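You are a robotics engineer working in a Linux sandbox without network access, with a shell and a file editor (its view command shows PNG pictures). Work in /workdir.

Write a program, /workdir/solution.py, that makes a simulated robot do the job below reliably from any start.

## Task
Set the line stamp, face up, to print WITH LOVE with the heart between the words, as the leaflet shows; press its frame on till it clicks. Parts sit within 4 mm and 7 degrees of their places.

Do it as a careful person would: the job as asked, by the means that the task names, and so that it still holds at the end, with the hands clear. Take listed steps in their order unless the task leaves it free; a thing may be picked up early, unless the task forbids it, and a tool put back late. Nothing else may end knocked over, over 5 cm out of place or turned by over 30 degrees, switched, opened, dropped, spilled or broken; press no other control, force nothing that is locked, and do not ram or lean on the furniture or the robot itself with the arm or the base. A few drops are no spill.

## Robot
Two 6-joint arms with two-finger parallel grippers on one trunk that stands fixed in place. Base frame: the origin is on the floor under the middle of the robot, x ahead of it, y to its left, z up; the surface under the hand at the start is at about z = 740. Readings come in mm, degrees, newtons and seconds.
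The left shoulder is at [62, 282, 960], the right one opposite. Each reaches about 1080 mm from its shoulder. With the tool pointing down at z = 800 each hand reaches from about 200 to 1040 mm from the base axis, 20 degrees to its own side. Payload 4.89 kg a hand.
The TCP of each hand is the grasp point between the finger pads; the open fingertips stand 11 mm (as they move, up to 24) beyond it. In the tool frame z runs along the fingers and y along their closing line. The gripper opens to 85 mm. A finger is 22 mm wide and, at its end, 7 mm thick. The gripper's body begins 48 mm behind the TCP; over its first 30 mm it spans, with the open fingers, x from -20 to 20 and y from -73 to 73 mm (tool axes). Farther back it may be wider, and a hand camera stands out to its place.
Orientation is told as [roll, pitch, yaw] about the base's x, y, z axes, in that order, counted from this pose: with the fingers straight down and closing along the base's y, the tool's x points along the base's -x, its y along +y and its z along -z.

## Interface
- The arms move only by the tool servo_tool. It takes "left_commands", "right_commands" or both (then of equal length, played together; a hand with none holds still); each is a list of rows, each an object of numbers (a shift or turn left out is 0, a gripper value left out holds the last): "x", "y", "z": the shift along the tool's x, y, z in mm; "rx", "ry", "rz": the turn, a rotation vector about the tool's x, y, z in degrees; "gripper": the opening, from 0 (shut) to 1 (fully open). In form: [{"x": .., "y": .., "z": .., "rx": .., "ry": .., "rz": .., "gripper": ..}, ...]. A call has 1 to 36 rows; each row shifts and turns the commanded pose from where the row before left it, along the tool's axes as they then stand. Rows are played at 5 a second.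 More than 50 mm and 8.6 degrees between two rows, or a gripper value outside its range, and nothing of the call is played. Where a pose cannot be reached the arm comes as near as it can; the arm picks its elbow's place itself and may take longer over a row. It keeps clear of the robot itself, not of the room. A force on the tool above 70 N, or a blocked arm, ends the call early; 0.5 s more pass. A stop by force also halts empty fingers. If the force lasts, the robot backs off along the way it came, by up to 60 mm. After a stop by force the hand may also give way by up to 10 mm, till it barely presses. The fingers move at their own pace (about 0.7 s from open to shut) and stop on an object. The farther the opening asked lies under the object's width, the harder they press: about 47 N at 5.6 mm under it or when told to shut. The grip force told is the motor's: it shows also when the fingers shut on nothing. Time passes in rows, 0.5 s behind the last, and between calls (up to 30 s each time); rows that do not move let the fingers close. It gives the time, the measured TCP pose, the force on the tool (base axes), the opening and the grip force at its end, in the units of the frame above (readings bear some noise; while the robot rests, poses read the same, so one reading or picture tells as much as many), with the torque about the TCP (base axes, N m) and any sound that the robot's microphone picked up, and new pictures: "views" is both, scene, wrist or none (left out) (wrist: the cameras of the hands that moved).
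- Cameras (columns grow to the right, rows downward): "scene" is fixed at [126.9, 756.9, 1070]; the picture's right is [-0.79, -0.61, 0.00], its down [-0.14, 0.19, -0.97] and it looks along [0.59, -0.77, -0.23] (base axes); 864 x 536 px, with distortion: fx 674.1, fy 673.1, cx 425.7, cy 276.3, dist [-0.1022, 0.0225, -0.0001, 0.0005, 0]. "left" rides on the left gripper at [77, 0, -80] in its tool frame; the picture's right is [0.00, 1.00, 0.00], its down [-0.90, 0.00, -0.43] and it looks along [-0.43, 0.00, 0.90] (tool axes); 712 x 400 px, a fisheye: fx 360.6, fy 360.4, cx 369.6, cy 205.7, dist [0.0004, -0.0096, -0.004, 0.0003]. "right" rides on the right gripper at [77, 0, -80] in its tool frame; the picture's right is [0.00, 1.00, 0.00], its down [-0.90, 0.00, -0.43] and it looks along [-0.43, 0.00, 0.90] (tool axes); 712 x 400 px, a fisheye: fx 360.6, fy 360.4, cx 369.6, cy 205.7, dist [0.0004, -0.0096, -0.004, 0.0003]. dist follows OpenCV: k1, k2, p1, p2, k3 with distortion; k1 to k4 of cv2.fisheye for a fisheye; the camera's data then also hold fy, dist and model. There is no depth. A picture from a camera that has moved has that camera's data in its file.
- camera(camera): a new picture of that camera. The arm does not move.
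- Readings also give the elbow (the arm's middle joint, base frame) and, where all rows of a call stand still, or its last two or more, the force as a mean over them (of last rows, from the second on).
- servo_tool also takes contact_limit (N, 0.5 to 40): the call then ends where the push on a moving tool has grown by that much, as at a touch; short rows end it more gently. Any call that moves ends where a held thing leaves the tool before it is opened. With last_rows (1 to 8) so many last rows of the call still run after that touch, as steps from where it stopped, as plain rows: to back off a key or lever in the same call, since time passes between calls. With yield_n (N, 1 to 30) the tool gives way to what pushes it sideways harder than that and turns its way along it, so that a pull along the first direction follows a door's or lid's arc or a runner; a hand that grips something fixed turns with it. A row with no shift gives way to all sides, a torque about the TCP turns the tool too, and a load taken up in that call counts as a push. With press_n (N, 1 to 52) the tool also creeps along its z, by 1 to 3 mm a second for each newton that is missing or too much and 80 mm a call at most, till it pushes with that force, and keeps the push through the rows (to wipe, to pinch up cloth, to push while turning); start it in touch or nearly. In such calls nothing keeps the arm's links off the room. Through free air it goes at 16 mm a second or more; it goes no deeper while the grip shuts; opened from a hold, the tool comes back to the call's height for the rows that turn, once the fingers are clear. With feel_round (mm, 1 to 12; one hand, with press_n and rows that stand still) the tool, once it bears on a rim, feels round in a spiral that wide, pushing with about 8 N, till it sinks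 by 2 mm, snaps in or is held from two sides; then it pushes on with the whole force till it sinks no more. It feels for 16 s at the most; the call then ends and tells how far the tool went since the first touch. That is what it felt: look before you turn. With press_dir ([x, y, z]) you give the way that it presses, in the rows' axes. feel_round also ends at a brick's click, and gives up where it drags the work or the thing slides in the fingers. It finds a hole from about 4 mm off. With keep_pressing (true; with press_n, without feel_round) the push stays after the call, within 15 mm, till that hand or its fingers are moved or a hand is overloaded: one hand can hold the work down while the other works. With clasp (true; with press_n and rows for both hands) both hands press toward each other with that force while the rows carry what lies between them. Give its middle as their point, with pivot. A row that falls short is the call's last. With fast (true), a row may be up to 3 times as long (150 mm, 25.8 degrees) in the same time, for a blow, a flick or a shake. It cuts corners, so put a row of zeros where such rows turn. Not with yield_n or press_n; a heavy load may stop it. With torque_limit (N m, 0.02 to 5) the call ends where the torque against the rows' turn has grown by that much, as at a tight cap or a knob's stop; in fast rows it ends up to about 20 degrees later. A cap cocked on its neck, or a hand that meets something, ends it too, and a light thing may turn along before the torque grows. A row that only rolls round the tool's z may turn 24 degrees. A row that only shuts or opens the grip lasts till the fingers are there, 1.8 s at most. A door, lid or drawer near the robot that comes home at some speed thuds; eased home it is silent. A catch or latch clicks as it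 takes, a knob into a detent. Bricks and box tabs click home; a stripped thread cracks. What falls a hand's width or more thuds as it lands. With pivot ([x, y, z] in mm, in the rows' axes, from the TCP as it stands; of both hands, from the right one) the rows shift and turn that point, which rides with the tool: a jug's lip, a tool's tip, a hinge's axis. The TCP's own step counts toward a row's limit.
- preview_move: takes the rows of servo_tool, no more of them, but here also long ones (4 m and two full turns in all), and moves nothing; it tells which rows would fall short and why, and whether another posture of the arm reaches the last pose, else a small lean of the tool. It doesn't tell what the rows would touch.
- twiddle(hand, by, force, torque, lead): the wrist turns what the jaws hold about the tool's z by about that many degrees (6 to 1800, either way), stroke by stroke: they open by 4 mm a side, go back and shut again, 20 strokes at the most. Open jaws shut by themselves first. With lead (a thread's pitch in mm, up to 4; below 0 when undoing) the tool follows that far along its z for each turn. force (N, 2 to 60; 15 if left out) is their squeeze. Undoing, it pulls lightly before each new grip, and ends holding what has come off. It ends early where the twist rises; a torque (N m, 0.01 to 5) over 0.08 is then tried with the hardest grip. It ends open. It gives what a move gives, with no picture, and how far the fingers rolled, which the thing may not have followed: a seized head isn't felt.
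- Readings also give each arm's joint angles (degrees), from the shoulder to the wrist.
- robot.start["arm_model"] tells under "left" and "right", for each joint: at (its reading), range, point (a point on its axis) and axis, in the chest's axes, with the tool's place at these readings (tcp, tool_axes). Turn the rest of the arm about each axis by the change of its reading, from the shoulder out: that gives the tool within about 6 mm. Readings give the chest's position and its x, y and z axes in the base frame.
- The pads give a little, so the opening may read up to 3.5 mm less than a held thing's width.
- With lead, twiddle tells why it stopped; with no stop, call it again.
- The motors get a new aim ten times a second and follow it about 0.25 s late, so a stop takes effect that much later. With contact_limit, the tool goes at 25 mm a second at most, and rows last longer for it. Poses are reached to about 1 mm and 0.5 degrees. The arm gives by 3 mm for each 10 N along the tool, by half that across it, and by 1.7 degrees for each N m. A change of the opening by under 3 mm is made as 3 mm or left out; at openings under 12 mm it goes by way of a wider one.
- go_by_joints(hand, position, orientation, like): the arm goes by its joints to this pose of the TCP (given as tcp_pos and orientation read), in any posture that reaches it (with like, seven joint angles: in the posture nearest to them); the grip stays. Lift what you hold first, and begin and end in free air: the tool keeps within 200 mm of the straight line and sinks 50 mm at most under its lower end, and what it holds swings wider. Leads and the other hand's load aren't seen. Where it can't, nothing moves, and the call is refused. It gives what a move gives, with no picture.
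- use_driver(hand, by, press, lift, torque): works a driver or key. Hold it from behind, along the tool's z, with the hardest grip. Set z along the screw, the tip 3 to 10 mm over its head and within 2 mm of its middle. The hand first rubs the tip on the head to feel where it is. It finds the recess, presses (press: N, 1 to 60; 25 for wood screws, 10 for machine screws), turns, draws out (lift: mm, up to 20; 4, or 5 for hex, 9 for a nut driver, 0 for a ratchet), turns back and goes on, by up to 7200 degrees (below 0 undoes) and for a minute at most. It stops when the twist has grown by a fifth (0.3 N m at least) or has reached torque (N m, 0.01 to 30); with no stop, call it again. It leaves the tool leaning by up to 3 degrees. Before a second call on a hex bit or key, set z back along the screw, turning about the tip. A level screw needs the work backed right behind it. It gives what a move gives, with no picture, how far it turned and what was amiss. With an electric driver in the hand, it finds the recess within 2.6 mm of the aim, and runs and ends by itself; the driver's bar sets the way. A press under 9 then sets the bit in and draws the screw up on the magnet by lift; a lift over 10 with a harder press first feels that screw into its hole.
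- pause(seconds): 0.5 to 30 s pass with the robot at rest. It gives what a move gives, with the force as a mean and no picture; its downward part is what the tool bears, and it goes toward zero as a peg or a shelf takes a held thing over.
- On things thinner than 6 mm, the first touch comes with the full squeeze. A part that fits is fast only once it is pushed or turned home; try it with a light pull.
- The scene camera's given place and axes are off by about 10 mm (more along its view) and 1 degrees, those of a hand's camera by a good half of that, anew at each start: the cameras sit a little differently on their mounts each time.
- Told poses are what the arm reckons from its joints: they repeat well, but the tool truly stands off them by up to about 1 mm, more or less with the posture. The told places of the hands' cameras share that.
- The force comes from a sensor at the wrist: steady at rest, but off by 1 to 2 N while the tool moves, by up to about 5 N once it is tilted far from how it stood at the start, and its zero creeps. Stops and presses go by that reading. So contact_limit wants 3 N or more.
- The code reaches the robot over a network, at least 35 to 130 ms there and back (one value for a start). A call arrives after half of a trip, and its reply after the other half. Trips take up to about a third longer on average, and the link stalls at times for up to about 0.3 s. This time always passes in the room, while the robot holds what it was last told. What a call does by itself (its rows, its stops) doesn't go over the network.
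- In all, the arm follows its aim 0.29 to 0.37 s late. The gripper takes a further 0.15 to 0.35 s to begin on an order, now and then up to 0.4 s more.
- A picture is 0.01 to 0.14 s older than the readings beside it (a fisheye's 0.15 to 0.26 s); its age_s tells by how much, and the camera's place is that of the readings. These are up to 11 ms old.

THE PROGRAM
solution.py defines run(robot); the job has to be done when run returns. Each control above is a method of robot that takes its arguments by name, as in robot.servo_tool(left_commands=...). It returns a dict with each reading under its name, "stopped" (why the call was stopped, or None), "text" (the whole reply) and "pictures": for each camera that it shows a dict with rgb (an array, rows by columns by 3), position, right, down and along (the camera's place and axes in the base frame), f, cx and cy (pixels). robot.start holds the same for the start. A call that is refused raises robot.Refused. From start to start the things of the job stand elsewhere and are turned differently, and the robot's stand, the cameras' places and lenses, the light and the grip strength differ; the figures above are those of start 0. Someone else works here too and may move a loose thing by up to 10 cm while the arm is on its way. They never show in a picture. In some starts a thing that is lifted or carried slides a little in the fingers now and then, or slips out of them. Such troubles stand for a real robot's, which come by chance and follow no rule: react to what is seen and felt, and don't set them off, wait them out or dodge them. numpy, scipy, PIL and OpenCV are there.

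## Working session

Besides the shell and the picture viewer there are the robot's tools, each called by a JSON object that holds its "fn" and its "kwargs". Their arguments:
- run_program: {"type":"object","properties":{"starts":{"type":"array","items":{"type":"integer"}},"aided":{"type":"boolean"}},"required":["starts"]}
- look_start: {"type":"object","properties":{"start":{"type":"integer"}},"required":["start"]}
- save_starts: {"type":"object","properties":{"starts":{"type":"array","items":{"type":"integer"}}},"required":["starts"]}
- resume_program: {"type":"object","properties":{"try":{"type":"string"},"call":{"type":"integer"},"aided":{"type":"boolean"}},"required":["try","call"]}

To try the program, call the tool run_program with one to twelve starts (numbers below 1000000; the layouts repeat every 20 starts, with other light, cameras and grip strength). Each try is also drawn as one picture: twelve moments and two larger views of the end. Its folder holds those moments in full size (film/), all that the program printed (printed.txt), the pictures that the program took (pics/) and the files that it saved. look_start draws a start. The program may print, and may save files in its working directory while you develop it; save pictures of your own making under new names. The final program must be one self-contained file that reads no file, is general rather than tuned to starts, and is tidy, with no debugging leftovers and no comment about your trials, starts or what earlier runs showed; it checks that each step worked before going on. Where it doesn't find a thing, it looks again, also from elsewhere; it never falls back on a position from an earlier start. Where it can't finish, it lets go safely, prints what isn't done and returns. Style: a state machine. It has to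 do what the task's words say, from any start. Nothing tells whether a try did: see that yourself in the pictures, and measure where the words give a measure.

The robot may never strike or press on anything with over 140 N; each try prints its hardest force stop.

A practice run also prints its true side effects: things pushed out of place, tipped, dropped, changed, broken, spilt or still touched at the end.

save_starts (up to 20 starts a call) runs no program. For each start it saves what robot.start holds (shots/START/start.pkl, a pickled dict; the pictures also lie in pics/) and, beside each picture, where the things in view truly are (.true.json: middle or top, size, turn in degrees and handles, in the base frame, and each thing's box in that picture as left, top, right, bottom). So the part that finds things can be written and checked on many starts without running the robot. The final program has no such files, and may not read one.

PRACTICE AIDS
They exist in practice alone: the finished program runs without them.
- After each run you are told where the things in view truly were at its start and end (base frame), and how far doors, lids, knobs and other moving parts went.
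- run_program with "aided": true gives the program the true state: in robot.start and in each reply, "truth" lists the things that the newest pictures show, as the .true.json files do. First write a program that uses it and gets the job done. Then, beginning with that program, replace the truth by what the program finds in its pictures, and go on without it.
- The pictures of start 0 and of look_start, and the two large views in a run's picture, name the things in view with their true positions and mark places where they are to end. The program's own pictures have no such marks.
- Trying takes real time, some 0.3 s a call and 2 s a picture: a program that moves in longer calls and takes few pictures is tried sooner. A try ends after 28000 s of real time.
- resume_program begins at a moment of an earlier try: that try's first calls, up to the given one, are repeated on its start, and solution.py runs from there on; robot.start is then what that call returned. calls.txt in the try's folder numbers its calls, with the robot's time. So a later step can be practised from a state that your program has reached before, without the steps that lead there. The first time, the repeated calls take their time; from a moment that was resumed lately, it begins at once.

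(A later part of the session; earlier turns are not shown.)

```bash
cd /workdir && cat src/a_base.py src/b_view.py
```

```text
"""Sets the line stamp to print WITH <heart> LOVE and presses its frame on.

The hand cameras find every part by fitting its known shape to the edges in
their pictures. A state machine (class Job) sets the blocks in the leaflet's
order, looks at the result of each step, and ends with the frame.

Lengths are in mm, angles in degrees, forces in N. Poses are 4 x 4 matrices.
"""
import contextlib
import functools
import itertools
from collections import Counter, namedtuple

import cv2
import numpy as np
from scipy.spatial.transform import Rotation

# ---------------------------------------------------------------------- poses

UP = np.array([0.0, 0.0, 1.0])


def shift(x=0.0, y=0.0, z=0.0):
    pose = np.eye(4)
    pose[:3, 3] = x, y, z
    return pose


def turn(x=0.0, y=0.0, z=0.0):
    """The pose of a rotation vector."""
    pose = np.eye(4)
    pose[:3, :3] = cv2.Rodrigues(np.radians([x, y, z]).astype(float))[0]
    return pose


def inverse(pose):
    result = np.eye(4)
    result[:3, :3] = pose[:3, :3].T
    result[:3, 3] = -pose[:3, :3].T @ pose[:3, 3]
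    return result


def apply(pose, points):
    return np.asarray(points, float) @ pose[:3, :3].T + pose[:3, 3]


def rotation_vector(pose):
    return Rotation.from_matrix(pose[:3, :3]).as_rotvec(degrees=True)


def norm(vectors):
    return np.linalg.norm(vectors, axis=-1)


def wrap(angle):
    return (angle + 180.0) % 360.0 - 180.0


def heading(vector):
    return np.degrees(np.arctan2(vector[1], vector[0]))


def between(a, b):
    """The angle between two vectors."""
    return np.degrees(np.arccos(np.clip(a @ b / (norm(a) * norm(b) + 1e-12), -1.0, 1.0)))


def slope(axis):
    return between(axis, UP)


def level(position, yaw):
    return shift(*position) @ turn(z=yaw)


def raised(pose, height):
    return shift(z=height) @ pose


def near(pose, other, distance, angle):
    step = inverse(pose) @ other
    return norm(step[:3, 3]) < distance and norm(rotation_vector(step)) < angle


# --------------------------------------------------------------------- shapes

TABLE = 740.0
MAT, BOARD, REST = np.array([580.0, 970.0]), np.array([220.0, 220.0]), np.array([220.0, 110.0])
PLATE_HEIGHT, RAIL_HEIGHT = 6.0, 13.0
LEAFLET_WIDTH, LEAFLET_LENGTH, LEAFLET_LEAN = 420.0, 300.0, 27.0

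# A block's origin is the middle of its underside; its glyph's top points to +y.
WIDTHS = {"W": 22, "I": 12, "T": 16, "H": 18, "heart": 20,
          "L": 14, "O": 19, "V": 17, "E": 15}
ORDER = list(WIDTHS)
SAME_WHEN_TURNED = {"I", "H", "O", "frame"}
FOOT_DEPTH, FOOT_HEIGHT = 25.0, 8.8
NECK_DEPTH, NECK_HEIGHT = 19.0, 22.2
BLOCK_HEIGHT = 23.8
GLYPH_HEIGHT, STROKE = 14.6, 2.6

# The mount's and the frame's origins are the middles of their undersides.
OUTSIDE = np.array([179.0, 46.0])
RIM = np.array([166.8, 32.9])
CHANNEL = np.array([155.2, 26.0])
FLOOR_HEIGHT, LEDGE_HEIGHT, RIM_HEIGHT = 15.0, 18.0, 24.0
SKIRT = np.array([167.6, 33.7])
WINDOW = np.array([155.9, 20.1])
SKIRT_HEIGHT, FRAME_HEIGHT = 6.0, 9.0

# Weights on the logarithms of red, green and blue that pick out a material.
WOOD = np.array([1.0, 0.0, -1.0])
RED = np.array([1.0, -1.0, 0.0])
TEAL = np.array([-1.0, 0.5, 0.5])
GREEN = np.array([-0.5, 1.0, -0.5])
BRIGHT = np.full(3, 1 / 3)


def box(length, depth, bottom, top):
    return [[-length / 2, -depth / 2, bottom], [length / 2, depth / 2, top]]


def ring(outer, inner, bottom, top):
    """Four boxes round a rectangular hole."""
    (a, b), (c, d) = outer / 2, inner / 2
    return [[[-a, d, bottom], [a, b, top]], [[-a, -b, bottom], [a, -d, top]],
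            [[c, -d, bottom], [a, d, top]], [[-a, -d, bottom], [-c, d, top]]]


def corners(boxes):
    return np.array([list(itertools.product(*np.transpose(b))) for b in boxes])


GLYPH_PIXELS, GLYPH_SPAN = 10, 32


def draw_glyph(name):
    """The mirrored glyph as a mask; its columns go with x, its rows with y."""
    ticks = (np.arange(GLYPH_SPAN * GLYPH_PIXELS) + 0.5) / GLYPH_PIXELS
    x, y = np.meshgrid(ticks - GLYPH_SPAN / 2, ticks - GLYPH_SPAN / 2)
    a, b, r = WIDTHS[name] / 2 - 2, GLYPH_HEIGHT / 2, STROKE / 2
    within = (abs(x) < a) & (abs(y) < b)
    top, bottom = y > b - STROKE, y < STROKE - b
    stem, spine, bar = abs(x) < r, x > a - STROKE, abs(y) < r

    def strokes(*path):
        mask = np.zeros(x.shape, bool)
        for (x0, y0), (x1, y1) in itertools.pairwise(path):
            dx, dy, px, py = x1 - x0, y1 - y0, abs(x) - x0, y - y0
            t = np.clip((px * dx + py * dy) / (dx * dx + dy * dy), 0, 1)
            mask |= np.hypot(px - t * dx, py - t * dy) < r
        return mask

    if name == "heart":
        t = np.linspace(0, 2 * np.pi, 100)
        curve = np.c_[a * np.sin(t) ** 3,
                      (13 * np.cos(t) - 5 * np.cos(2 * t) - 2 * np.cos(3 * t)
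                       - np.cos(4 * t) + 2.5) * b / 14.5]
        pixels = np.int32((curve + GLYPH_SPAN / 2) * GLYPH_PIXELS)
        return cv2.fillPoly(np.zeros(x.shape, np.uint8), [pixels], 1) > 0
    if name == "O":
        return ((np.hypot(x / a, y / b) < 1)
                & (np.hypot(x / (a - STROKE), y / (b - STROKE)) > 1))
    if name == "V":
        return strokes((a - r, b - r), (0, r - b))
    if name == "W":
        return strokes((a - r, b - r), ((a - r) / 2, r - b), (0, b / 2))
    return within & {"I": stem | top | bottom,
                     "T": stem | top,
                     "H": bar | (abs(x) > a - STROKE),
                     "L": spine | bottom,
                     "E": spine | top | bottom | (bar & (x > 1.5 - a))}[name]


class Shape:
    """A union of boxes, with points and directions along its edges."""

    def __init__(self, boxes, tint, spacing, glyph=None):
        self.boxes = np.array(boxes, float)
        self.tint = tint
        self.middle = (self.boxes[:, 0].min(0) + self.boxes[:, 1].max(0)) / 2
        self.corners = corners(self.boxes)
        self.points, self.tangents = self._edges(spacing)
        self.outline, self.outward = self._outline(glyph, spacing)
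        self.hull = np.vstack([*self.corners, self.outline])

    def contains(self, points):
        points = points[:, None]
        return ((points > self.boxes[:, 0]) & (points < self.boxes[:, 1])).all(2).any(1)

    def _edges(self, spacing):
        rows = []
        for (low, high), axis in itertools.product(self.boxes, range(3)):
            count = max(1, round((high[axis] - low[axis]) / spacing))
            ticks = [(low[k], high[k]) for k in range(3)]
            ticks[axis] = np.linspace(low[axis], high[axis], 2 * count + 1)[1::2]
            points = np.array(list(itertools.product(*ticks)))
            u, tangent, v = np.roll(np.eye(3), 1 - axis, 0)
            filled = sum(self.contains(points + 0.05 * (i * u + j * v + 0.1 * tangent)) * 1
                         for i in (-1, 1) for j in (-1, 1))
            rows += [np.r_[point, tangent] for point in points[filled % 2 == 1]]
        rows = np.unique(np.round(rows, 3), axis=0)
        return rows[:, :3], rows[:, 3:]

    @staticmethod
    def _outline(glyph, spacing):
        """Points on the glyph's top edge and their outward normals."""
        if glyph is None:
            return np.zeros((0, 3)), np.zeros((0, 3))
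        contours, _ = cv2.findContours(np.uint8(glyph), cv2.RETR_LIST, cv2.CHAIN_APPROX_NONE)
        pixels = np.vstack([c[::round(0.7 * spacing * GLYPH_PIXELS), 0] for c in contours])
        down, right = np.gradient(cv2.GaussianBlur(np.float32(glyph), (0, 0), 3))
        at = pixels[:, 1], pixels[:, 0]
        outward = -np.c_[right[at], down[at], np.zeros(len(pixels))]
        outward /= norm(outward)[:, None] + 1e-9
        flat = (pixels + 0.5) / GLYPH_PIXELS - GLYPH_SPAN / 2
        points = np.c_[flat, np.full(len(pixels), BLOCK_HEIGHT)]
        return points + outward * 0.5 / GLYPH_PIXELS, outward


BLOCKS = {name: Shape([box(width, FOOT_DEPTH, 0.3, FOOT_HEIGHT),
                       box(width, NECK_DEPTH, FOOT_HEIGHT, NECK_HEIGHT)],
                      WOOD, 1.5, draw_glyph(name))
          for name, width in WIDTHS.items()}
MOUNT = Shape([box(*OUTSIDE, 0.8, FLOOR_HEIGHT)]
              + ring(OUTSIDE, CHANNEL, FLOOR_HEIGHT, LEDGE_HEIGHT)
              + ring(RIM, CHANNEL, LEDGE_HEIGHT, RIM_HEIGHT), WOOD, 2.5)
FRAME = Shape(ring(OUTSIDE, SKIRT, 0, SKIRT_HEIGHT)
              + ring(OUTSIDE, WINDOW, SKIRT_HEIGHT, FRAME_HEIGHT), TEAL, 2.5)
SHAPES = {**BLOCKS, "frame": FRAME}

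# Where the blocks stand in the mount when they are pushed up to its +x end.
SLOTS = {name: np.array([CHANNEL[0] / 2 - end + WIDTHS[name] / 2, 0, FLOOR_HEIGHT])
         for name, end in zip(ORDER, itertools.accumulate(WIDTHS.values()))}


def set_mount():
    """The mount with all its blocks, as one shape."""
    boxes = [MOUNT.boxes, *(BLOCKS[name].boxes + SLOTS[name] for name in ORDER)]
    shape = Shape(np.vstack(boxes), WOOD, 2.5)
    shape.outline = np.vstack([BLOCKS[name].outline + SLOTS[name] for name in ORDER])
    shape.outward = np.vstack([BLOCKS[name].outward for name in ORDER])
    return shape


SET_MOUNT = set_mount()

# The hand, in the tool's frame.
FULL_OPENING = 85.0
FINGER_WIDTH, FINGER_LENGTH, TIP_THICKNESS, FINGER_THICKNESS = 22.0, 37.5, 7.0, 13.0
FINGER_LINK = 57.2


def fingertip(opening):
    """How far the fingertips stand beyond the TCP: they swing on a link."""
    return 24.0 - FINGER_LINK + np.sqrt(FINGER_LINK ** 2 - (opening / 2 - 6.3) ** 2)


def finger_boxes(opening, thickness, margin=0.0):
    a, b, tip = FINGER_WIDTH / 2 + margin, opening / 2, fingertip(opening)
    return [[[-a, low, tip - FINGER_LENGTH], [a, low + thickness, tip + margin]]
            for low in (b, -b - thickness)]


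OPEN_FINGERS = Shape([[[-half, low, -26.0], [half, low + 6.8, tip]]
                      for low in (42.7, -49.5) for half, tip in ((10.5, 7.9), (8.0, 10.6))],
                     -0.6 * BRIGHT, 1.0)


# ---------------------------------------------------------------- edge fitting

Matches = namedtuple("Matches", "rows misses weights expected")
Fit = namedtuple("Fit", "pose score seen")

EDGE_FLOOR, EDGE_CLEAR = 0.012, 0.05
EDGE_NOISE = 1.0


def cast(eye, rays, bodies):
    """Depth, upward part of the face's normal and body index where rays first hit."""
    count = np.arange(len(rays))
    depth, up = np.full(len(rays), 1e6), np.zeros(len(rays))
    index = np.full(len(rays), -1)
    for number, (pose, boxes) in enumerate(bodies):
        local = rays @ pose[:3, :3]
        local[abs(local) < 1e-9] = 1e-9
        spans = (np.asarray(boxes) - apply(inverse(pose), eye)) / local[:, None, None]
        enter, leave = spans.min(2), spans.max(2).min(2)
        first = np.where((enter.max(2) < leave) & (leave > 0), enter.max(2), 1e6)
        best = first.argmin(1)
        axis = enter[count, best].argmax(1)
        nearer = first[count, best] < depth
        depth[nearer] = first[count, best][nearer]
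        up[nearer] = (-np.sign(local[count, axis]) * pose[2, axis])[nearer]
        index[nearer] = number
    return depth, up, index


class View:
    """A picture from a hand's fisheye camera, with where the hand stood."""

    def __init__(self, picture, hand):
        self.hand, self.tool, self.opening = hand, hand.pose.copy(), hand.opening
        self.focal = np.array([picture["f"], picture["fy"]])
        self.centre = np.array([picture["cx"], picture["cy"]])
        self.lens = np.r_[np.asarray(picture["dist"])[::-1], 1.0]
        self.image = cv2.GaussianBlur(np.float32(picture["rgb"]), (0, 0), 0.7)
        self.size = np.array(self.image.shape[1::-1])

    @property
    def camera(self):
        return self.tool @ self.hand.camera

    @property
    def eye(self):
        return self.camera[:3, 3]

    def project(self, points):
        local = apply(inverse(self.camera), points)
        radius = norm(local[..., :2]) + 1e-9
        angle = np.minimum(np.arctan2(radius, local[..., 2]), 1.5)
        scale = angle * np.polyval(self.lens, angle ** 2) / radius
        return self.centre + self.focal * local[..., :2] * scale[..., None]

    def rays(self, pixels):
        flat = (pixels - self.centre) / self.focal
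        angle = radius = norm(flat) + 1e-9
        for _ in range(4):
            angle = radius / np.polyval(self.lens, angle ** 2)
        local = np.concatenate([flat * (np.sin(angle) / radius)[..., None],
                                np.cos(angle)[..., None]], -1)
        return local @ self.camera[:3, :3].T

    def on_plane(self, pixels, height):
        rays = self.rays(np.asarray(pixels, float))
        return self.eye + rays * ((height - self.eye[2]) / np.minimum(rays[..., 2:], -1e-3))

    def inside(self, pixels, margin):
        return (((pixels > margin) & (pixels < self.size - 1 - margin)).all(-1)
                & (norm((pixels - self.centre) / self.focal) < 1.0))

    def sample(self, pixels, image=None):
        return cv2.remap(self.image if image is None else image, np.float32(pixels), None,
                         cv2.INTER_LINEAR, borderMode=cv2.BORDER_REPLICATE)

    def own_hand(self):
        """The hand as a body that hides things."""
        half, top = self.opening / 2, fingertip(self.opening) - FINGER_LENGTH
        inner, outer = 0.8 * half + 1, half + 34
        links = [[[-20, inner, -95], [20, outer, top]], [[-20, -outer, -95], [20, -inner, top]]]
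        return self.tool, finger_boxes(self.opening, FINGER_THICKNESS, 0.5) + links

    def shows(self, points, others=(), margin=4):
        offsets = np.atleast_2d(points) - self.eye
        depth, _, _ = cast(self.eye, offsets / norm(offsets)[:, None],
                           [self.own_hand(), *others])
        return (depth > norm(offsets)) & self.inside(self.project(np.atleast_2d(points)), margin)


def visible_edges(view, shape, pose, hiding):
    """A shape's edge points in view: their places, pixels, normals and weights,
    and which of them outline a glyph."""
    eye = view.eye
    outline = shape.outline.copy()
    sight = apply(inverse(pose), eye) - outline
    outline[(sight * shape.outward).sum(1) > 0, 2] -= BLOCK_HEIGHT - NECK_HEIGHT - 0.1
    points = apply(pose, np.vstack([shape.points, outline]))
    tangents = np.vstack([shape.tangents, np.cross(shape.outward, UP)]) @ pose[:3, :3].T
    glyph = np.arange(len(points)) >= len(shape.points)
    distance, pixels = norm(points - eye), view.project(points)
    along = view.project(points + 0.1 * tangents) - pixels
    extent = norm(along) * distance / (0.1 * view.focal[0])
    shrunk = shape.boxes + [[0.02], [-0.02]]
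    depth, _, _ = cast(eye, (points - eye) / distance[:, None], [(pose, shrunk), *hiding])
    keep = (depth > distance - 0.8) & view.inside(pixels, 4) & (extent > 0.25)
    normals = along[keep][:, ::-1] * [1, -1] / norm(along[keep])[:, None]
    return points[keep], pixels[keep], normals, extent[keep].clip(0, 1), glyph[keep]


def expected_edges(view, shape, pose, hiding):
    """The shape's visible edge points, and what the picture should do at each.

    Along an edge's normal, `brighter` is the sign of the change in brightness
    and `tinted` that of the change in `tint`; either is 0 where it is unknown.
    """
    points, pixels, normals, weights, glyph = visible_edges(view, shape, pose, hiding)
    eye, distance = view.eye, norm(points - view.eye)
    bodies = [(pose, shape.boxes), *hiding]
    (depth_a, up_a, body_a), (depth_b, up_b, body_b) = (
        cast(eye, view.rays(pixels + side * normals), bodies) for side in (-1.0, 1.0))
    tinted = (body_b == 0) * 1.0 - (body_a == 0)
    if shape.tint is WOOD:
        tinted[(body_a > 0) | (body_b > 0)] = 0
    brighter = np.where(abs(up_b - up_a) > 0.4, np.sign(up_b - up_a),
                        np.sign(depth_a - depth_b) * (abs(depth_a - depth_b) > 4))
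    brighter[tinted != 0] = 0
    weights *= np.where((tinted != 0) | (brighter != 0), 1.0, 0.2)
    in_the_hands_shade = norm(points - view.tool[:3, 3]) < 30
    brighter[in_the_hands_shade] = 0
    tinted[glyph], brighter[glyph], weights[glyph] = -1.0, 1.0, 1.0
    hidden = ((body_a > 0) & (depth_a < distance - 2)) | ((body_b > 0) & (depth_b < distance - 2))
    keep = ~hidden & ((body_a == 0) | (body_b == 0))
    if shape is OPEN_FINGERS:
        _, y, z = apply(inverse(pose), points).T
        keep &= (tinted != 0) & (z > -19) & ((abs(y) < 43) | (z > 7))
    tints = np.where(glyph[:, None], RED, shape.tint)
    return [a[keep] for a in (points, pixels, normals, brighter, tinted, tints, weights)]


def match_edges(view, shape, pose, reach, others=()):
    """Seeks each expected edge within `reach` pixels.

    The rows tell how an edge moves in the picture with a shift of the shape
    and with a turn about its middle.
    """
    hiding = [*others] if shape is OPEN_FINGERS else [view.own_hand(), *others]
    points, pixels, normals, brighter, tinted, tints, expected = expected_edges(
        view, shape, pose, hiding)
    if len(points) == 0:
        return Matches(np.zeros((0, 6)), *np.zeros((3, 0)))
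    offsets = np.arange(-reach - 2.5, reach + 2.6, 0.5)
    line = pixels[:, None] + offsets[:, None] * normals[:, None]
    sideways = normals[:, None, ::-1] * [1, -1]
    profile = sum(view.sample(line + side * sideways) for side in (-1.2, 0.0, 1.2)) / 3
    before, after = profile[:, :-8], profile[:, 8:]
    change = (profile[:, 5:-3] - profile[:, 3:-5]) / ((before + after).mean(2)[..., None] / 2 + 30)
    strength = np.where(brighter[:, None] != 0, brighter[:, None] * change.mean(2),
                        norm(change) / np.sqrt(3)).clip(0)
    tint = (np.log((after + 8) / (before + 8)) * tints[:, None]).sum(2) * tinted[:, None]
    merit = np.sqrt(strength) * np.where(tinted[:, None] != 0, (0.3 + tint / 0.25).clip(0.1, 1), 1)
    peaks = (strength[:, 1:-1] >= strength[:, :-2]) & (strength[:, 1:-1] > strength[:, 2:])
    offsets = offsets[5:-5]
    merit = merit[:, 1:-1] * peaks * np.exp(-0.8 * (offsets / reach) ** 2)
    count, best = np.arange(len(points)), merit.argmax(1)
    left, peak, right = (strength[count, best + k] for k in range(3))
    misses = offsets[best] + 0.25 * ((right - left) / (2 * peak - left - right + 1e-9)).clip(-1, 1)
    weights = ((peak - EDGE_FLOOR) / (EDGE_CLEAR - EDGE_FLOOR)).clip(0, 1) * peaks[count, best]
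    weights *= np.where(tinted != 0, (0.5 + tint[count, best + 1] / 0.2).clip(0.1, 1), 1)
    slopes = np.stack([((view.project(points + 0.1 * axis) - pixels) * normals).sum(1) / 0.1
                       for axis in np.eye(3)], 1)
    arms = points - apply(pose, shape.middle)
    rows = np.hstack([slopes, np.radians(np.cross(arms, slopes))])
    return Matches(rows, misses, weights * expected, expected)


def robust_solve(rows, misses, weights, softness, slack, drift):
    """The step that best explains the misses; `slack` holds it and `drift` near zero."""
    stiffness = 1.0 / np.asarray(slack, float) ** 2
    step = np.zeros(rows.shape[1])
    for _ in range(5):
        trust = weights / (1 + ((misses - rows @ step) / softness) ** 2) / EDGE_NOISE ** 2
        step = np.linalg.solve((rows.T * trust) @ rows + np.diag(stiffness),
                               (rows.T * trust) @ misses - stiffness * drift)
    return step


def nudged(shape, pose, step):
    """The pose shifted, and turned about the shape's middle, in the base's axes."""
    middle = apply(pose, shape.middle)
    return shift(*(middle + step[:3])) @ turn(*step[3:]) @ shift(*-middle) @ pose


def agreement(matches):
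    """The share of the expected edges that the pictures show, and their number."""
    expected = sum(m.expected.sum() for m in matches)
    shown = sum((m.weights * np.exp(-(m.misses / 1.0) ** 2)).sum() for m in matches)
    return shown / max(expected, 1.0), expected


# How far a fit may move a thing: along x, y, z and about x, y, z.
FLAT = (30, 30, 0.01, 0.01, 0.01, 30)
FREE = (30, 30, 4, 15, 15, 30)
NUDGED = (3, 3, 0.01, 0.01, 0.01, 0.3)
SEATED = (4, 0.5, 0.01, 0.01, 0.01, 1)
ON_MOUNT = (1, 1, 2, 0.5, 0.5, 0.5)
SLID = (0.01, 1, 4, 0.01, 0.01, 0.01)
SLID_OR_TILTED = (2, 1, 4, 0.01, 3, 1)


def fit(views, shape, pose, slack, reaches=(6, 4, 3, 2, 2), others=(), axes=np.eye(4)):
    """Refines a pose till the shape's edges lie on the pictures' edges.

    `slack` is given in the frame `axes`.
    """
    basis = np.kron(np.eye(2), axes[:3, :3])
    drift = np.zeros(6)
    for reach in reaches:
        matches = [match_edges(view, shape, pose, reach, others) for view in views]
        rows, misses, weights, _ = (np.concatenate(part) for part in zip(*matches))
        step = robust_solve(rows @ basis, misses, weights, reach / 3, slack, drift)
        drift += step
        pose = nudged(shape, pose, basis @ step)
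    return Fit(pose, *agreement([match_edges(view, shape, pose, 2, others) for view in views]))


GOOD, FAIR, POOR = 0.55, 0.4, 0.3


def best_fit(views, shape, poses, slack, **options):
    """The first good fit from these rough poses, else the best one."""
    best = None
    for pose in poses:
        found = fit(views, shape, pose, slack, **options)
        best = found if best is None or found.score > best.score else best
        if best.score > GOOD + 0.05:
            break
    return best


def abreast(pose):
    """Rough poses for a long part, whose parallel edges are easily mixed up."""
    return [pose @ shift(y=y) for y in (0, -3, 3)]


def centre_camera(views):
    """Shifts the camera's place on the hand till the open fingers fit roughly."""
    view = views[0]
    points, _, normals, _, tinted, _, _ = expected_edges(view, OPEN_FINGERS, view.tool, [])
    brightness = np.log(np.mean([v.image.mean(2) for v in views], axis=0) + 8)
    across, along = np.arange(-15, 16, 1.5), np.arange(-24, 25, 2.0)
    shifts = np.array(list(itertools.product(across, across, along)))
    pixels = view.project(points - (shifts @ view.camera[:3, :3].T)[:, None])
    contrast = view.sample(pixels - 3 * normals, brightness) - view.sample(pixels + 3 * normals, brightness)
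    view.hand.camera = view.hand.camera @ shift(*shifts[(contrast.clip(-0.4, 0.4) @ tinted).argmax()])


def fit_camera(views, things, reaches):
    """Refines the camera's pose on the hand from its fingers and from flat things.

    `things` holds pairs of a shape and its rough pose.
    """
    hand, poses = views[0].hand, [pose for _, pose in things]
    slack = np.r_[3, 3, 3, 0.7, 0.7, 0.7, np.tile(FLAT, len(things))]
    drift = np.zeros(len(slack))
    for reach in reaches:
        parts = []
        for view, number in itertools.product(views, range(-1, len(things))):
            shape, pose = (things[number][0], poses[number]) if number >= 0 else (OPEN_FINGERS, view.tool)
            found = match_edges(view, shape, pose, reach)
            moves, turns = found.rows[:, :3], found.rows[:, 3:]
            turns = turns + np.radians(np.cross(apply(pose, shape.middle) - view.eye, moves))
            rows = np.zeros((len(moves), len(slack)))
            rows[:, :6] = -np.hstack([moves @ view.camera[:3, :3], turns @ view.camera[:3, :3]])
            if number >= 0:
                rows[:, 6 * number + 6:][:, :6] = found.rows
            parts.append((rows, found.misses, found.weights))
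        step = robust_solve(*map(np.concatenate, zip(*parts)), reach / 3, slack, drift)
        drift += step
        hand.camera = hand.camera @ shift(*step[:3]) @ turn(*step[3:6])
        poses = [nudged(shape, pose, move)
                 for (shape, _), pose, move in zip(things, poses, step[6:].reshape(-1, 6))]
```

```bash
cd /workdir && cat src/c_find.py src/d_hand.py
```

```text
# -------------------------------------------------------------- the bench's map

CELL = 2.5
MAP_X, MAP_Y = np.arange(350, 1150, CELL), np.arange(-680, 680, CELL)


def ground(height):
    return np.dstack(np.meshgrid(MAP_X, MAP_Y, [height]))


def mat_colour(views):
    """The logarithm of the mat's colour, as the camera of these views shows it."""
    x, y = np.meshgrid(np.arange(560, 780, 5), np.arange(-380, 380, 5))
    points = np.c_[x.ravel(), y.ravel(), np.full(x.size, TABLE)]
    colours = np.log(8 + np.vstack([
        view.sample(view.project(points[None]))[0][view.shows(points)] for view in views]))
    greenness = colours @ GREEN
    return np.median(colours[abs(greenness - np.percentile(greenness, 70)) < 0.04], axis=0)


def top_view(views, height, others=()):
    """The views' colours on a level plane, as logarithms over the mat's colour; 0 if unseen."""
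    points = ground(height)
    total, weight = np.zeros(points.shape), np.zeros(points.shape[:2])
    coarse = points[::3, ::3]
    for view in views:
        shown = view.shows(coarse.reshape(-1, 3), others).reshape(coarse.shape[:2])
        shown = cv2.erode(np.float32(shown), np.ones((3, 3)))
        shown = cv2.resize(cv2.blur(shown, (3, 3)) * shown, weight.shape[::-1])
        trust = shown * ((view.eye[2] - height) / norm(points - view.eye)) ** 6
        colours = np.log(view.sample(view.project(points)) + 8) - view.hand.mat_colour
        total += colours * trust[..., None]
        weight += trust
    return total / (weight[..., None] + 1e-4)


def ramp(values, low, high):
    return np.float32(np.clip((values - low) / (high - low), 0, 1))


def covers(pose, size, points):
    """Which points lie over a level rectangle."""
    return (abs(apply(inverse(pose), points)[..., :2]) < np.asarray(size) / 2).all(-1)


def find_rectangle(feature, size, yaws, least, band=12.0, near_half=False):
    """The pose of the rectangle at whose edge the feature falls off most, or None."""
    reach = int((norm(size) / 2 + 2 * band) / CELL)
    ticks = np.arange(-reach, reach + 1) * CELL
    grid = np.dstack(np.meshgrid(ticks, ticks, [0.0]))
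    best, pose = least, None
    for yaw in yaws:
        local = apply(turn(z=-yaw), grid)[..., :2]
        outside = (abs(local) - np.asarray(size) / 2).max(-1)
        used = (abs(outside) < band) & (local[..., 0] < (0 if near_half else np.inf))
        inner, outer = used & (outside < 0), used & (outside >= 0)
        kernel = np.float32(inner / inner.sum() - outer / outer.sum())
        scores = cv2.filter2D(feature, -1, kernel, borderType=cv2.BORDER_CONSTANT)
        _, score, _, (column, row) = cv2.minMaxLoc(scores)
        if score > best:
            best, pose = score, level((MAP_X[column], MAP_Y[row], TABLE), yaw)
    return pose


def find_spots(colours, where):
    """Places of small warm patches, the clearest first."""
    warmth = ramp(colours @ WOOD, -0.2, 0.8)
    fine, wide = (cv2.GaussianBlur(warmth, (0, 0), radius / CELL) for radius in (6, 16))
    standing_out = (fine - wide) * where
    peaks = (standing_out == cv2.dilate(standing_out, np.ones((11, 11)))) & (standing_out > 0.07)
    return ground(TABLE + 15)[peaks][np.argsort(-standing_out[peaks])]


class Bench:
    """The furniture of the job, as poses; what is not found stays None."""

    def __init__(self, views):
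        self.leaflet = self.board = self.rest = None
        colours = top_view(views, TABLE)
        green = ramp(colours @ GREEN, -0.13, -0.05) * (colours != 0).any(2)
        self.mat = find_rectangle(green, MAT, range(-6, 7), 0.4, 25, near_half=True)
        if self.mat is None:
            return
        bare = (1 - green) * covers(self.mat, MAT - 16, ground(TABLE))
        paper = bare * ramp(colours @ BRIGHT, -0.5, -0.2)
        strip = find_rectangle(paper, (80, LEAFLET_WIDTH), range(-20, 21), 0.3, 15, near_half=True)
        if strip is None:
            return
        self.leaflet = strip @ shift(x=-40)
        colours = top_view(views, TABLE + PLATE_HEIGHT, self.screens())
        grey = ramp(colours @ GREEN, -0.05, -0.13) * ramp(colours @ WOOD, 0.35, 0.2) * self.on_mat()
        self.board = find_rectangle(grey, BOARD, range(0, 90, 2), 0.5)
        if self.board is not None:
            grey *= ~covers(self.board, BOARD + 10, ground(TABLE))
            self.rest = find_rectangle(grey, REST, range(0, 180, 2), 0.4)

    def on_mat(self):
        return covers(self.mat, MAT - 16, ground(TABLE))

    def screens(self):
        """The leaflet on its stand and the wall behind the mat, with room to spare."""
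        half = LEAFLET_WIDTH / 2 + 8
        sheet = [[-6, -half, -3], [60, half, LEAFLET_LENGTH + 8]]
        stand = [[[0, -half, 0], [200, half, 4]], [[100, -half, 0], [200, half, 190]]]
        wall = [[MAT[0] / 2 - 10, -2000, 0], [2000, 2000, 2000]]
        return [(self.leaflet @ turn(y=LEAFLET_LEAN), [sheet]), (self.leaflet, stand), (self.mat, [wall])]

    def bodies(self):
        """All that stays in place, and the space kept for the next tables' things."""
        neighbours = [[[-400, low, 0], [400, low + 600, 120]]
                      for low in (MAT[1] / 2 + 100, -MAT[1] / 2 - 700)]
        return self.screens() + [(self.mat, [box(MAT[0], 3000, -50, 0), *neighbours]),
                                 (self.board, [box(*BOARD, 0, PLATE_HEIGHT)]),
                                 (self.rest, [box(*REST, 0, RAIL_HEIGHT - 1)])]

    def height_at(self, point):
        plates = (self.board, BOARD), (self.rest, REST)
        return TABLE + PLATE_HEIGHT * any(covers(pose, size, point) for pose, size in plates)

    def find_long_part(self, views, shape):
        """The rough pose of the mount or the frame, or None."""
        colours = top_view(views, TABLE + 18, self.screens())
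        feature = ramp(colours @ shape.tint, 0.15, 0.45) * self.on_mat()
        return find_rectangle(feature, OUTSIDE, range(0, 180, 3), 0.4)

    def find_blocks(self, views, mount):
        """Places that may hold a block."""
        fat_mount = mount, [box(*(OUTSIDE + 12), -10, RIM_HEIGHT + 4)]
        return find_spots(top_view(views, TABLE + 15, self.screens() + [fat_mount]), self.on_mat())


def calibrate(views):
    """Finds how each camera truly sits on its hand; tells whether the views sufficed."""
    by_hand = [list(own) for _, own in itertools.groupby(views, lambda view: view.hand)]
    for own in by_hand:
        centre_camera(own)
        fit_camera(own, [], (4, 3, 2, 2))
        own[0].hand.mat_colour = mat_colour(own)
    bench, things = Bench(views), []
    for shape in (MOUNT, FRAME):
        rough = bench.find_long_part(views, shape) if bench.rest is not None else None
        if rough is None:
            return False
        rough = raised(rough, RAIL_HEIGHT * covers(bench.rest, REST, rough[:3, 3]))
        things.append((shape, best_fit(views, shape, abreast(rough), FLAT, others=bench.screens()).pose))
    for own in by_hand:
        fit_camera(own, things, (4, 3, 2, 2, 2))
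    return True


# ------------------------------------------------------------- reading a block

Guess = namedtuple("Guess", "score name pose")

UPRIGHT = [np.eye(4)]
ON_SIDE = [turn(y=90), turn(y=-90)]
ON_FRONT = [turn(x=103.5), turn(x=-103.5)]
UPSIDE_DOWN = [turn(x=180)]
ON_A_FACE = UPRIGHT + ON_SIDE + ON_FRONT + UPSIDE_DOWN
ASLANT = [turn(y=tilt) @ turn(z=spin)
          for tilt, count in zip(range(20, 180, 20), (8, 12, 16, 16, 16, 16, 12, 8))
          for spin in np.arange(count) * 360 / count]
DIRECTIONS, STRIDE = 16, 2


def resting(shape, attitude, place):
    """The pose with this attitude whose middle is over `place` and lowest corner as high."""
    middle = apply(attitude, shape.middle)
    lowest = apply(attitude, shape.hull)[:, 2].min()
    return shift(*(place - np.r_[middle[:2], lowest])) @ attitude


def edge_marks(view, shape, pose, hiding=()):
    """A shape's visible edges: their kinds, the rows and columns of their cells, their weights.

    A kind is a direction, counted on by DIRECTIONS for the outline of a glyph.
    """
    _, pixels, normals, weights, glyph = visible_edges(view, shape, pose, hiding)
    directions = np.round(heading(normals.T) * DIRECTIONS / 360) % DIRECTIONS
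    columns, rows = np.int32(np.round(pixels.T / STRIDE))
    return np.int32(directions + DIRECTIONS * glyph), rows, columns, weights


def new_edges(view, known):
    """For each kind of edge, how well each cell shows one that no known thing explains."""
    colours = np.log(view.image + 15)
    dx, dy = (cv2.Sobel(colours, -1, *order) / 8 for order in ((1, 0), (0, 1)))
    steep = np.sqrt((dx ** 2 + dy ** 2).mean(2)) + 1e-6
    clear = ramp(steep, EDGE_FLOOR, EDGE_CLEAR) * ramp(steep / cv2.blur(steep, (7, 7)), 0.8, 1.3)
    plain, glyph = [], []
    for angle in np.arange(DIRECTIONS) * 2 * np.pi / DIRECTIONS:
        across = np.float32(dx * np.cos(angle) + dy * np.sin(angle))
        plain.append(clear * ((across ** 2).mean(2) / steep ** 2) ** 4)
        glyph.append(plain[-1] * ramp(-across @ RED, 0.0, 0.06))
    maps = np.array([cv2.blur(m, (3, 3))[::STRIDE, ::STRIDE] for m in plain + glyph])

    explained = np.zeros((2, DIRECTIONS, *maps.shape[1:]), np.uint8)
    for shape, pose in known:
        hiding = [(where, other.boxes) for other, where in known if other is not shape]
        kinds, rows, columns, _ = edge_marks(view, shape, pose, hiding)
        for aside, flip in itertools.product((-1, 0, 1), (0, DIRECTIONS // 2)):
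            explained[0, (kinds + aside + flip) % DIRECTIONS, rows, columns] = 1
            explained[kinds // DIRECTIONS, (kinds + aside) % DIRECTIONS, rows, columns] = 1
    pixels = STRIDE * np.indices(maps.shape[1:])[::-1].reshape(2, -1).T
    _, _, body = cast(view.eye, view.rays(pixels), [view.own_hand()])
    free = cv2.erode(np.float32(body < 0).reshape(maps.shape[1:]), np.ones((3, 3)))
    maps *= [free * (1 - 0.8 * cv2.dilate(m, np.ones((3, 3)))) for m in np.vstack(explained)]
    return np.array([cv2.GaussianBlur(cv2.dilate(m, np.ones((2, 2))), (0, 0), 0.7) for m in maps])


def guess_blocks(view, world, spot, reach, names, attitudes):
    """Rough poses of a block within `reach` of `spot`, by how well the view shows their edges."""
    half = round(reach * view.focal[0] / norm(spot - view.eye) / STRIDE)
    maps = np.pad(new_edges(view, world.known(names)), ((0, 0), (half, half), (half, half)))
    windows = np.lib.stride_tricks.sliding_window_view(maps, (2 * half + 1,) * 2, (1, 2))
    guesses = []
    for name, attitude, yaw in itertools.product(names, attitudes, range(0, 360, 15)):
        pose = shift(*spot) @ turn(z=yaw) @ attitude @ shift(*-BLOCKS[name].middle)
        kinds, rows, columns, weights = edge_marks(view, BLOCKS[name], pose)
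        scores = np.tensordot(np.float32(weights), windows[kinds, rows, columns], 1) / (weights.sum() + 20)
        _, score, _, offset = cv2.minMaxLoc(scores)
        guesses.append((score, name, pose, view.project(spot) + STRIDE * (np.array(offset) - half)))
    for score, name, pose, pixel in sorted(guesses, key=lambda guess: -guess[0]):
        pose = shift(*(view.on_plane(pixel, spot[2]) - spot)) @ pose
        yield Guess(score, name, world.settled(name, pose, view.rays(pixel)))


def fit_block(views, world, name, pose, others):
    """A loose block's pose; where it rests flat on a face, exactly so."""
    shape = BLOCKS[name]
    free = fit(views, shape, pose, FREE, others=others)
    middle = apply(free.pose, shape.middle)
    attitude = max(ON_A_FACE, key=lambda a: a[2, :3] @ free.pose[2, :3])
    yaw = heading((free.pose @ inverse(attitude))[:3, 0])
    heights = {world.height_at(middle + step) for step in 6 * np.r_[np.eye(3), -np.eye(3)]}
    poses = [resting(shape, turn(z=yaw) @ attitude, np.r_[middle[:2], height]) for height in heights]
    flats = [fit(views, shape, pose, FLAT, others=others) for pose in poses if near(pose, free.pose, 6, 8)]
    flat = max(flats, key=lambda found: found.score, default=free)
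    return flat if flat.score > free.score - 0.15 else free


def stray_red(view, shape, pose, others):
    """The area of red on faces that would be plain wood if a block had this pose."""
    middle = apply(pose, shape.middle)
    pixels_per_mm = view.focal[0] / norm(middle - view.eye)
    pixels = view.project(middle) + pixels_per_mm * (np.indices((41, 41)).reshape(2, -1).T - 20)
    rays = view.rays(pixels)
    depth, _, body = cast(view.eye, rays, [(pose, shape.boxes), view.own_hand(), *others])
    plain = (body == 0) & (apply(inverse(pose), view.eye + rays * depth[:, None])[:, 2] < NECK_HEIGHT - 1)
    colours = np.log(view.sample(pixels[None])[0] + 8) - view.hand.mat_colour
    return ramp(colours @ RED, 0.55, 0.8) @ plain


def read_block(views, world, spot, reach, names, attitudes):
    """Names and poses that fit the block near `spot`, the best first."""
    results, others = [], world.parts(names)
    for view in views:
        tried = []
        for guess in guess_blocks(view, world, spot, reach, names, attitudes):
            if len(tried) == 8 or guess.score < 0.1:
                break
            if any(guess.name == other.name and near(guess.pose, other.pose, 20, 16) for other in tried):
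                continue
            tried.append(guess)
            shape, pose = BLOCKS[guess.name], fit_block(views, world, guess.name, guess.pose, others).pose
            if near(pose, world.settled(guess.name, pose, -UP), 10, 1):
                scores = [fit([each], shape, pose, NUDGED, (2, 2), others).score
                          - stray_red(each, shape, pose, others) / 200 for each in views]
                results.append(Guess(np.mean(scores), guess.name, pose))
    return sorted(results, key=lambda guess: -guess.score)


# ---------------------------------------------------------------------- hands

DOWN = turn(y=180)
ROW_SHIFT, ROW_TURN, ROWS_PER_CALL = 40.0, 8.0, 36
ROLL_LIMIT, STRETCH_MARGIN = 168.0, 10.0


def upright(position, yaw, lean=(0.0, 0.0)):
    """A tool pose: pointing down, turned by yaw, then leant about the base's x and y."""
    return shift(*position) @ turn(*lean) @ turn(z=yaw) @ DOWN


def yaw_and_lean(tool):
    axis = np.cross([0, 0, -1], tool[:3, 2])
    lean = axis[:2] / (norm(axis) + 1e-9) * slope(-tool[:3, 2])
    return heading((turn(*-lean) @ tool @ DOWN)[:3, 0]), lean


def hand_spheres(opening):
    """Rows of x, y, z and radius that cover the hand and its wrist."""
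    half, tip = opening / 2, fingertip(opening)
    side = [(x, half + y, tip - z, 0) for x in np.linspace(-11, 11, 5)
            for y, z in ((0, 0), (7, 0), (0, 8), (13, 6), (0, 16), (13, 16), (0, 26), (13, 26))]
    side += [(0, half + 8, tip - 40, 15), (0, half + 18, tip - 52, 16), (0, 53, -68, 21)]
    body = [(0, 0, -68, 26), (0, 0, -115, 42), (0, 0, -150, 42), (0, 0, -195, 46),
            (0, 0, -242, 58), (-38, 0, -98, 27), (55, 0, -106, 12), (78, 0, -94, 22)]
    return np.vstack([side, np.multiply(side, [1, -1, 1, 1]), body])


class Hand:
    """One arm: its readings, what it reaches, and its moves."""

    def __init__(self, robot, name):
        self.robot, self.name = robot, name
        self.side = 1 if name == "left" else -1
        self.snapped = False
        self.read(robot.start)
        self.camera = self._told_camera(robot.start["pictures"][name])
        self.mat_colour = None
        self.rest = upright((430, 600 * self.side, 1020), 0)
        model = robot.start["arm_model"][name]
        base, shoulder, _, elbow, bend, wrist, flange = np.array(model["point"])
        across, forward, down = np.array(model["axis"])[[1, 5, 6]]
        self.base = base + robot.start["chest position"]
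        self.offset = (wrist - base) @ across
        self.span = sum(norm(np.cross(link, across)) for link in (elbow - shoulder, bend - elbow))
        self.wrist_link = abs((flange - wrist) @ forward)
        self.hand_length = abs((wrist - model["tcp"]) @ down)

    def _told_camera(self, picture):
        axes = np.transpose([picture[key] for key in ("right", "down", "along")])
        camera = shift(*picture["position"])
        camera[:3, :3] = Rotation.from_matrix(axes).as_matrix()
        return inverse(self.pose) @ camera

    def read(self, reply):
        angles = reply[f"{self.name}_orientation"]
        self.pose = shift(*reply[f"{self.name}_tcp_pos"])
        self.pose[:3, :3] = Rotation.from_euler("xyz", angles, degrees=True).as_matrix()
        self.pose = self.pose @ DOWN
        self.opening = reply[f"{self.name}_opening"]
        self.squeeze = reply[f"{self.name}_grasp_force"]
        self.snapped |= any(sound in str(reply.get("heard")) for sound in ("snap", "click"))

    def posture(self, tool):
        """The arm's heading, the last joint's roll and the wrist's bend for a tool pose."""
        wrist = tool[:3, 3] - self.hand_length * tool[:3, 2]
        arm = wrist - self.base
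        swing = np.arctan2(arm[1], arm[0]) - np.arcsin(self.offset / max(norm(arm[:2]), 150))
        across = np.array([-np.sin(swing), np.cos(swing), 0.0])
        forward = np.cross(tool[:3, 2], across)
        forward /= norm(forward) + 1e-9
        roll = np.degrees(np.arctan2(-forward @ tool[:3, 1], -forward @ tool[:3, 0]))
        bend = wrist - self.wrist_link * forward - self.offset * across
        return np.degrees(swing), roll, bend

    def reaches(self, tool):
        _, roll, bend = self.posture(tool)
        return (abs(roll) < ROLL_LIMIT and slope(-tool[:3, 2]) < 62
                and 220 < norm(bend - self.base) < self.span - STRETCH_MARGIN)

    def spheres(self, tool, opening, load=None):
        """Centres and radii that cover the arm's end and the corners of its load."""
        local = hand_spheres(opening)
        if load is not None:
            local = np.vstack([local, np.c_[load, np.zeros(len(load))]])
        bend = self.posture(tool)[2]
        wrist = tool[:3, 3] - self.hand_length * tool[:3, 2]
        return (np.vstack([apply(tool, local[:, :3]), bend, (bend + wrist) / 2]),
                np.r_[local[:, 3], 60, 65])

    def glide(self, start, goal, step=ROW_SHIFT):
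        """Poses on a straight line, turning the way that the last joint allows."""
        (yaw, lean), (last_yaw, last_lean) = yaw_and_lean(start), yaw_and_lean(goal)
        by_joints = sum(self.posture(goal)[:2]) - sum(self.posture(start)[:2])
        spin = by_joints + wrap(last_yaw - yaw - by_joints)
        way = goal[:3, 3] - start[:3, 3]
        rows = max(norm(way) / step, (abs(spin) + norm(last_lean - lean)) / ROW_TURN)
        count = int(np.ceil(rows - 1e-6))
        return [upright(start[:3, 3] + t * way, yaw + t * spin, lean + t * (last_lean - lean))
                for t in np.arange(1, count + 1) / count]

    def follow(self, poses, opening=None, still=0, **limits):
        """Plays one row for each pose, then `still` rows; stops where a call is stopped."""
        rows = []
        for before, after in itertools.pairwise([self.pose, *poses]):
            step = inverse(before) @ after
            values = np.r_[step[:3, 3], rotation_vector(step)].tolist()
            rows.append(dict(zip(("x", "y", "z", "rx", "ry", "rz"), values)))
        rows += [{} for _ in range(still if rows else max(still, 1))]
        if opening is not None:
            rows[0]["gripper"] = float(np.clip(opening / FULL_OPENING, 0, 1))
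        for first in range(0, len(rows), ROWS_PER_CALL):
            commands = {f"{self.name}_commands": rows[first:first + ROWS_PER_CALL]}
            reply = self.robot.servo_tool(**commands, **limits)
            self.read(reply)
            if reply["stopped"]:
                break
        return reply

    def move(self, goal, step=ROW_SHIFT, **options):
        return self.follow(self.glide(self.pose, goal, step), **options)

    def grip(self, opening):
        return self.follow([], opening, still=4)

    def picture(self):
        """A picture taken once the arm has settled."""
        self.follow([], still=1)
        return View(self.robot.camera(camera=self.name)["pictures"][self.name], self)
```

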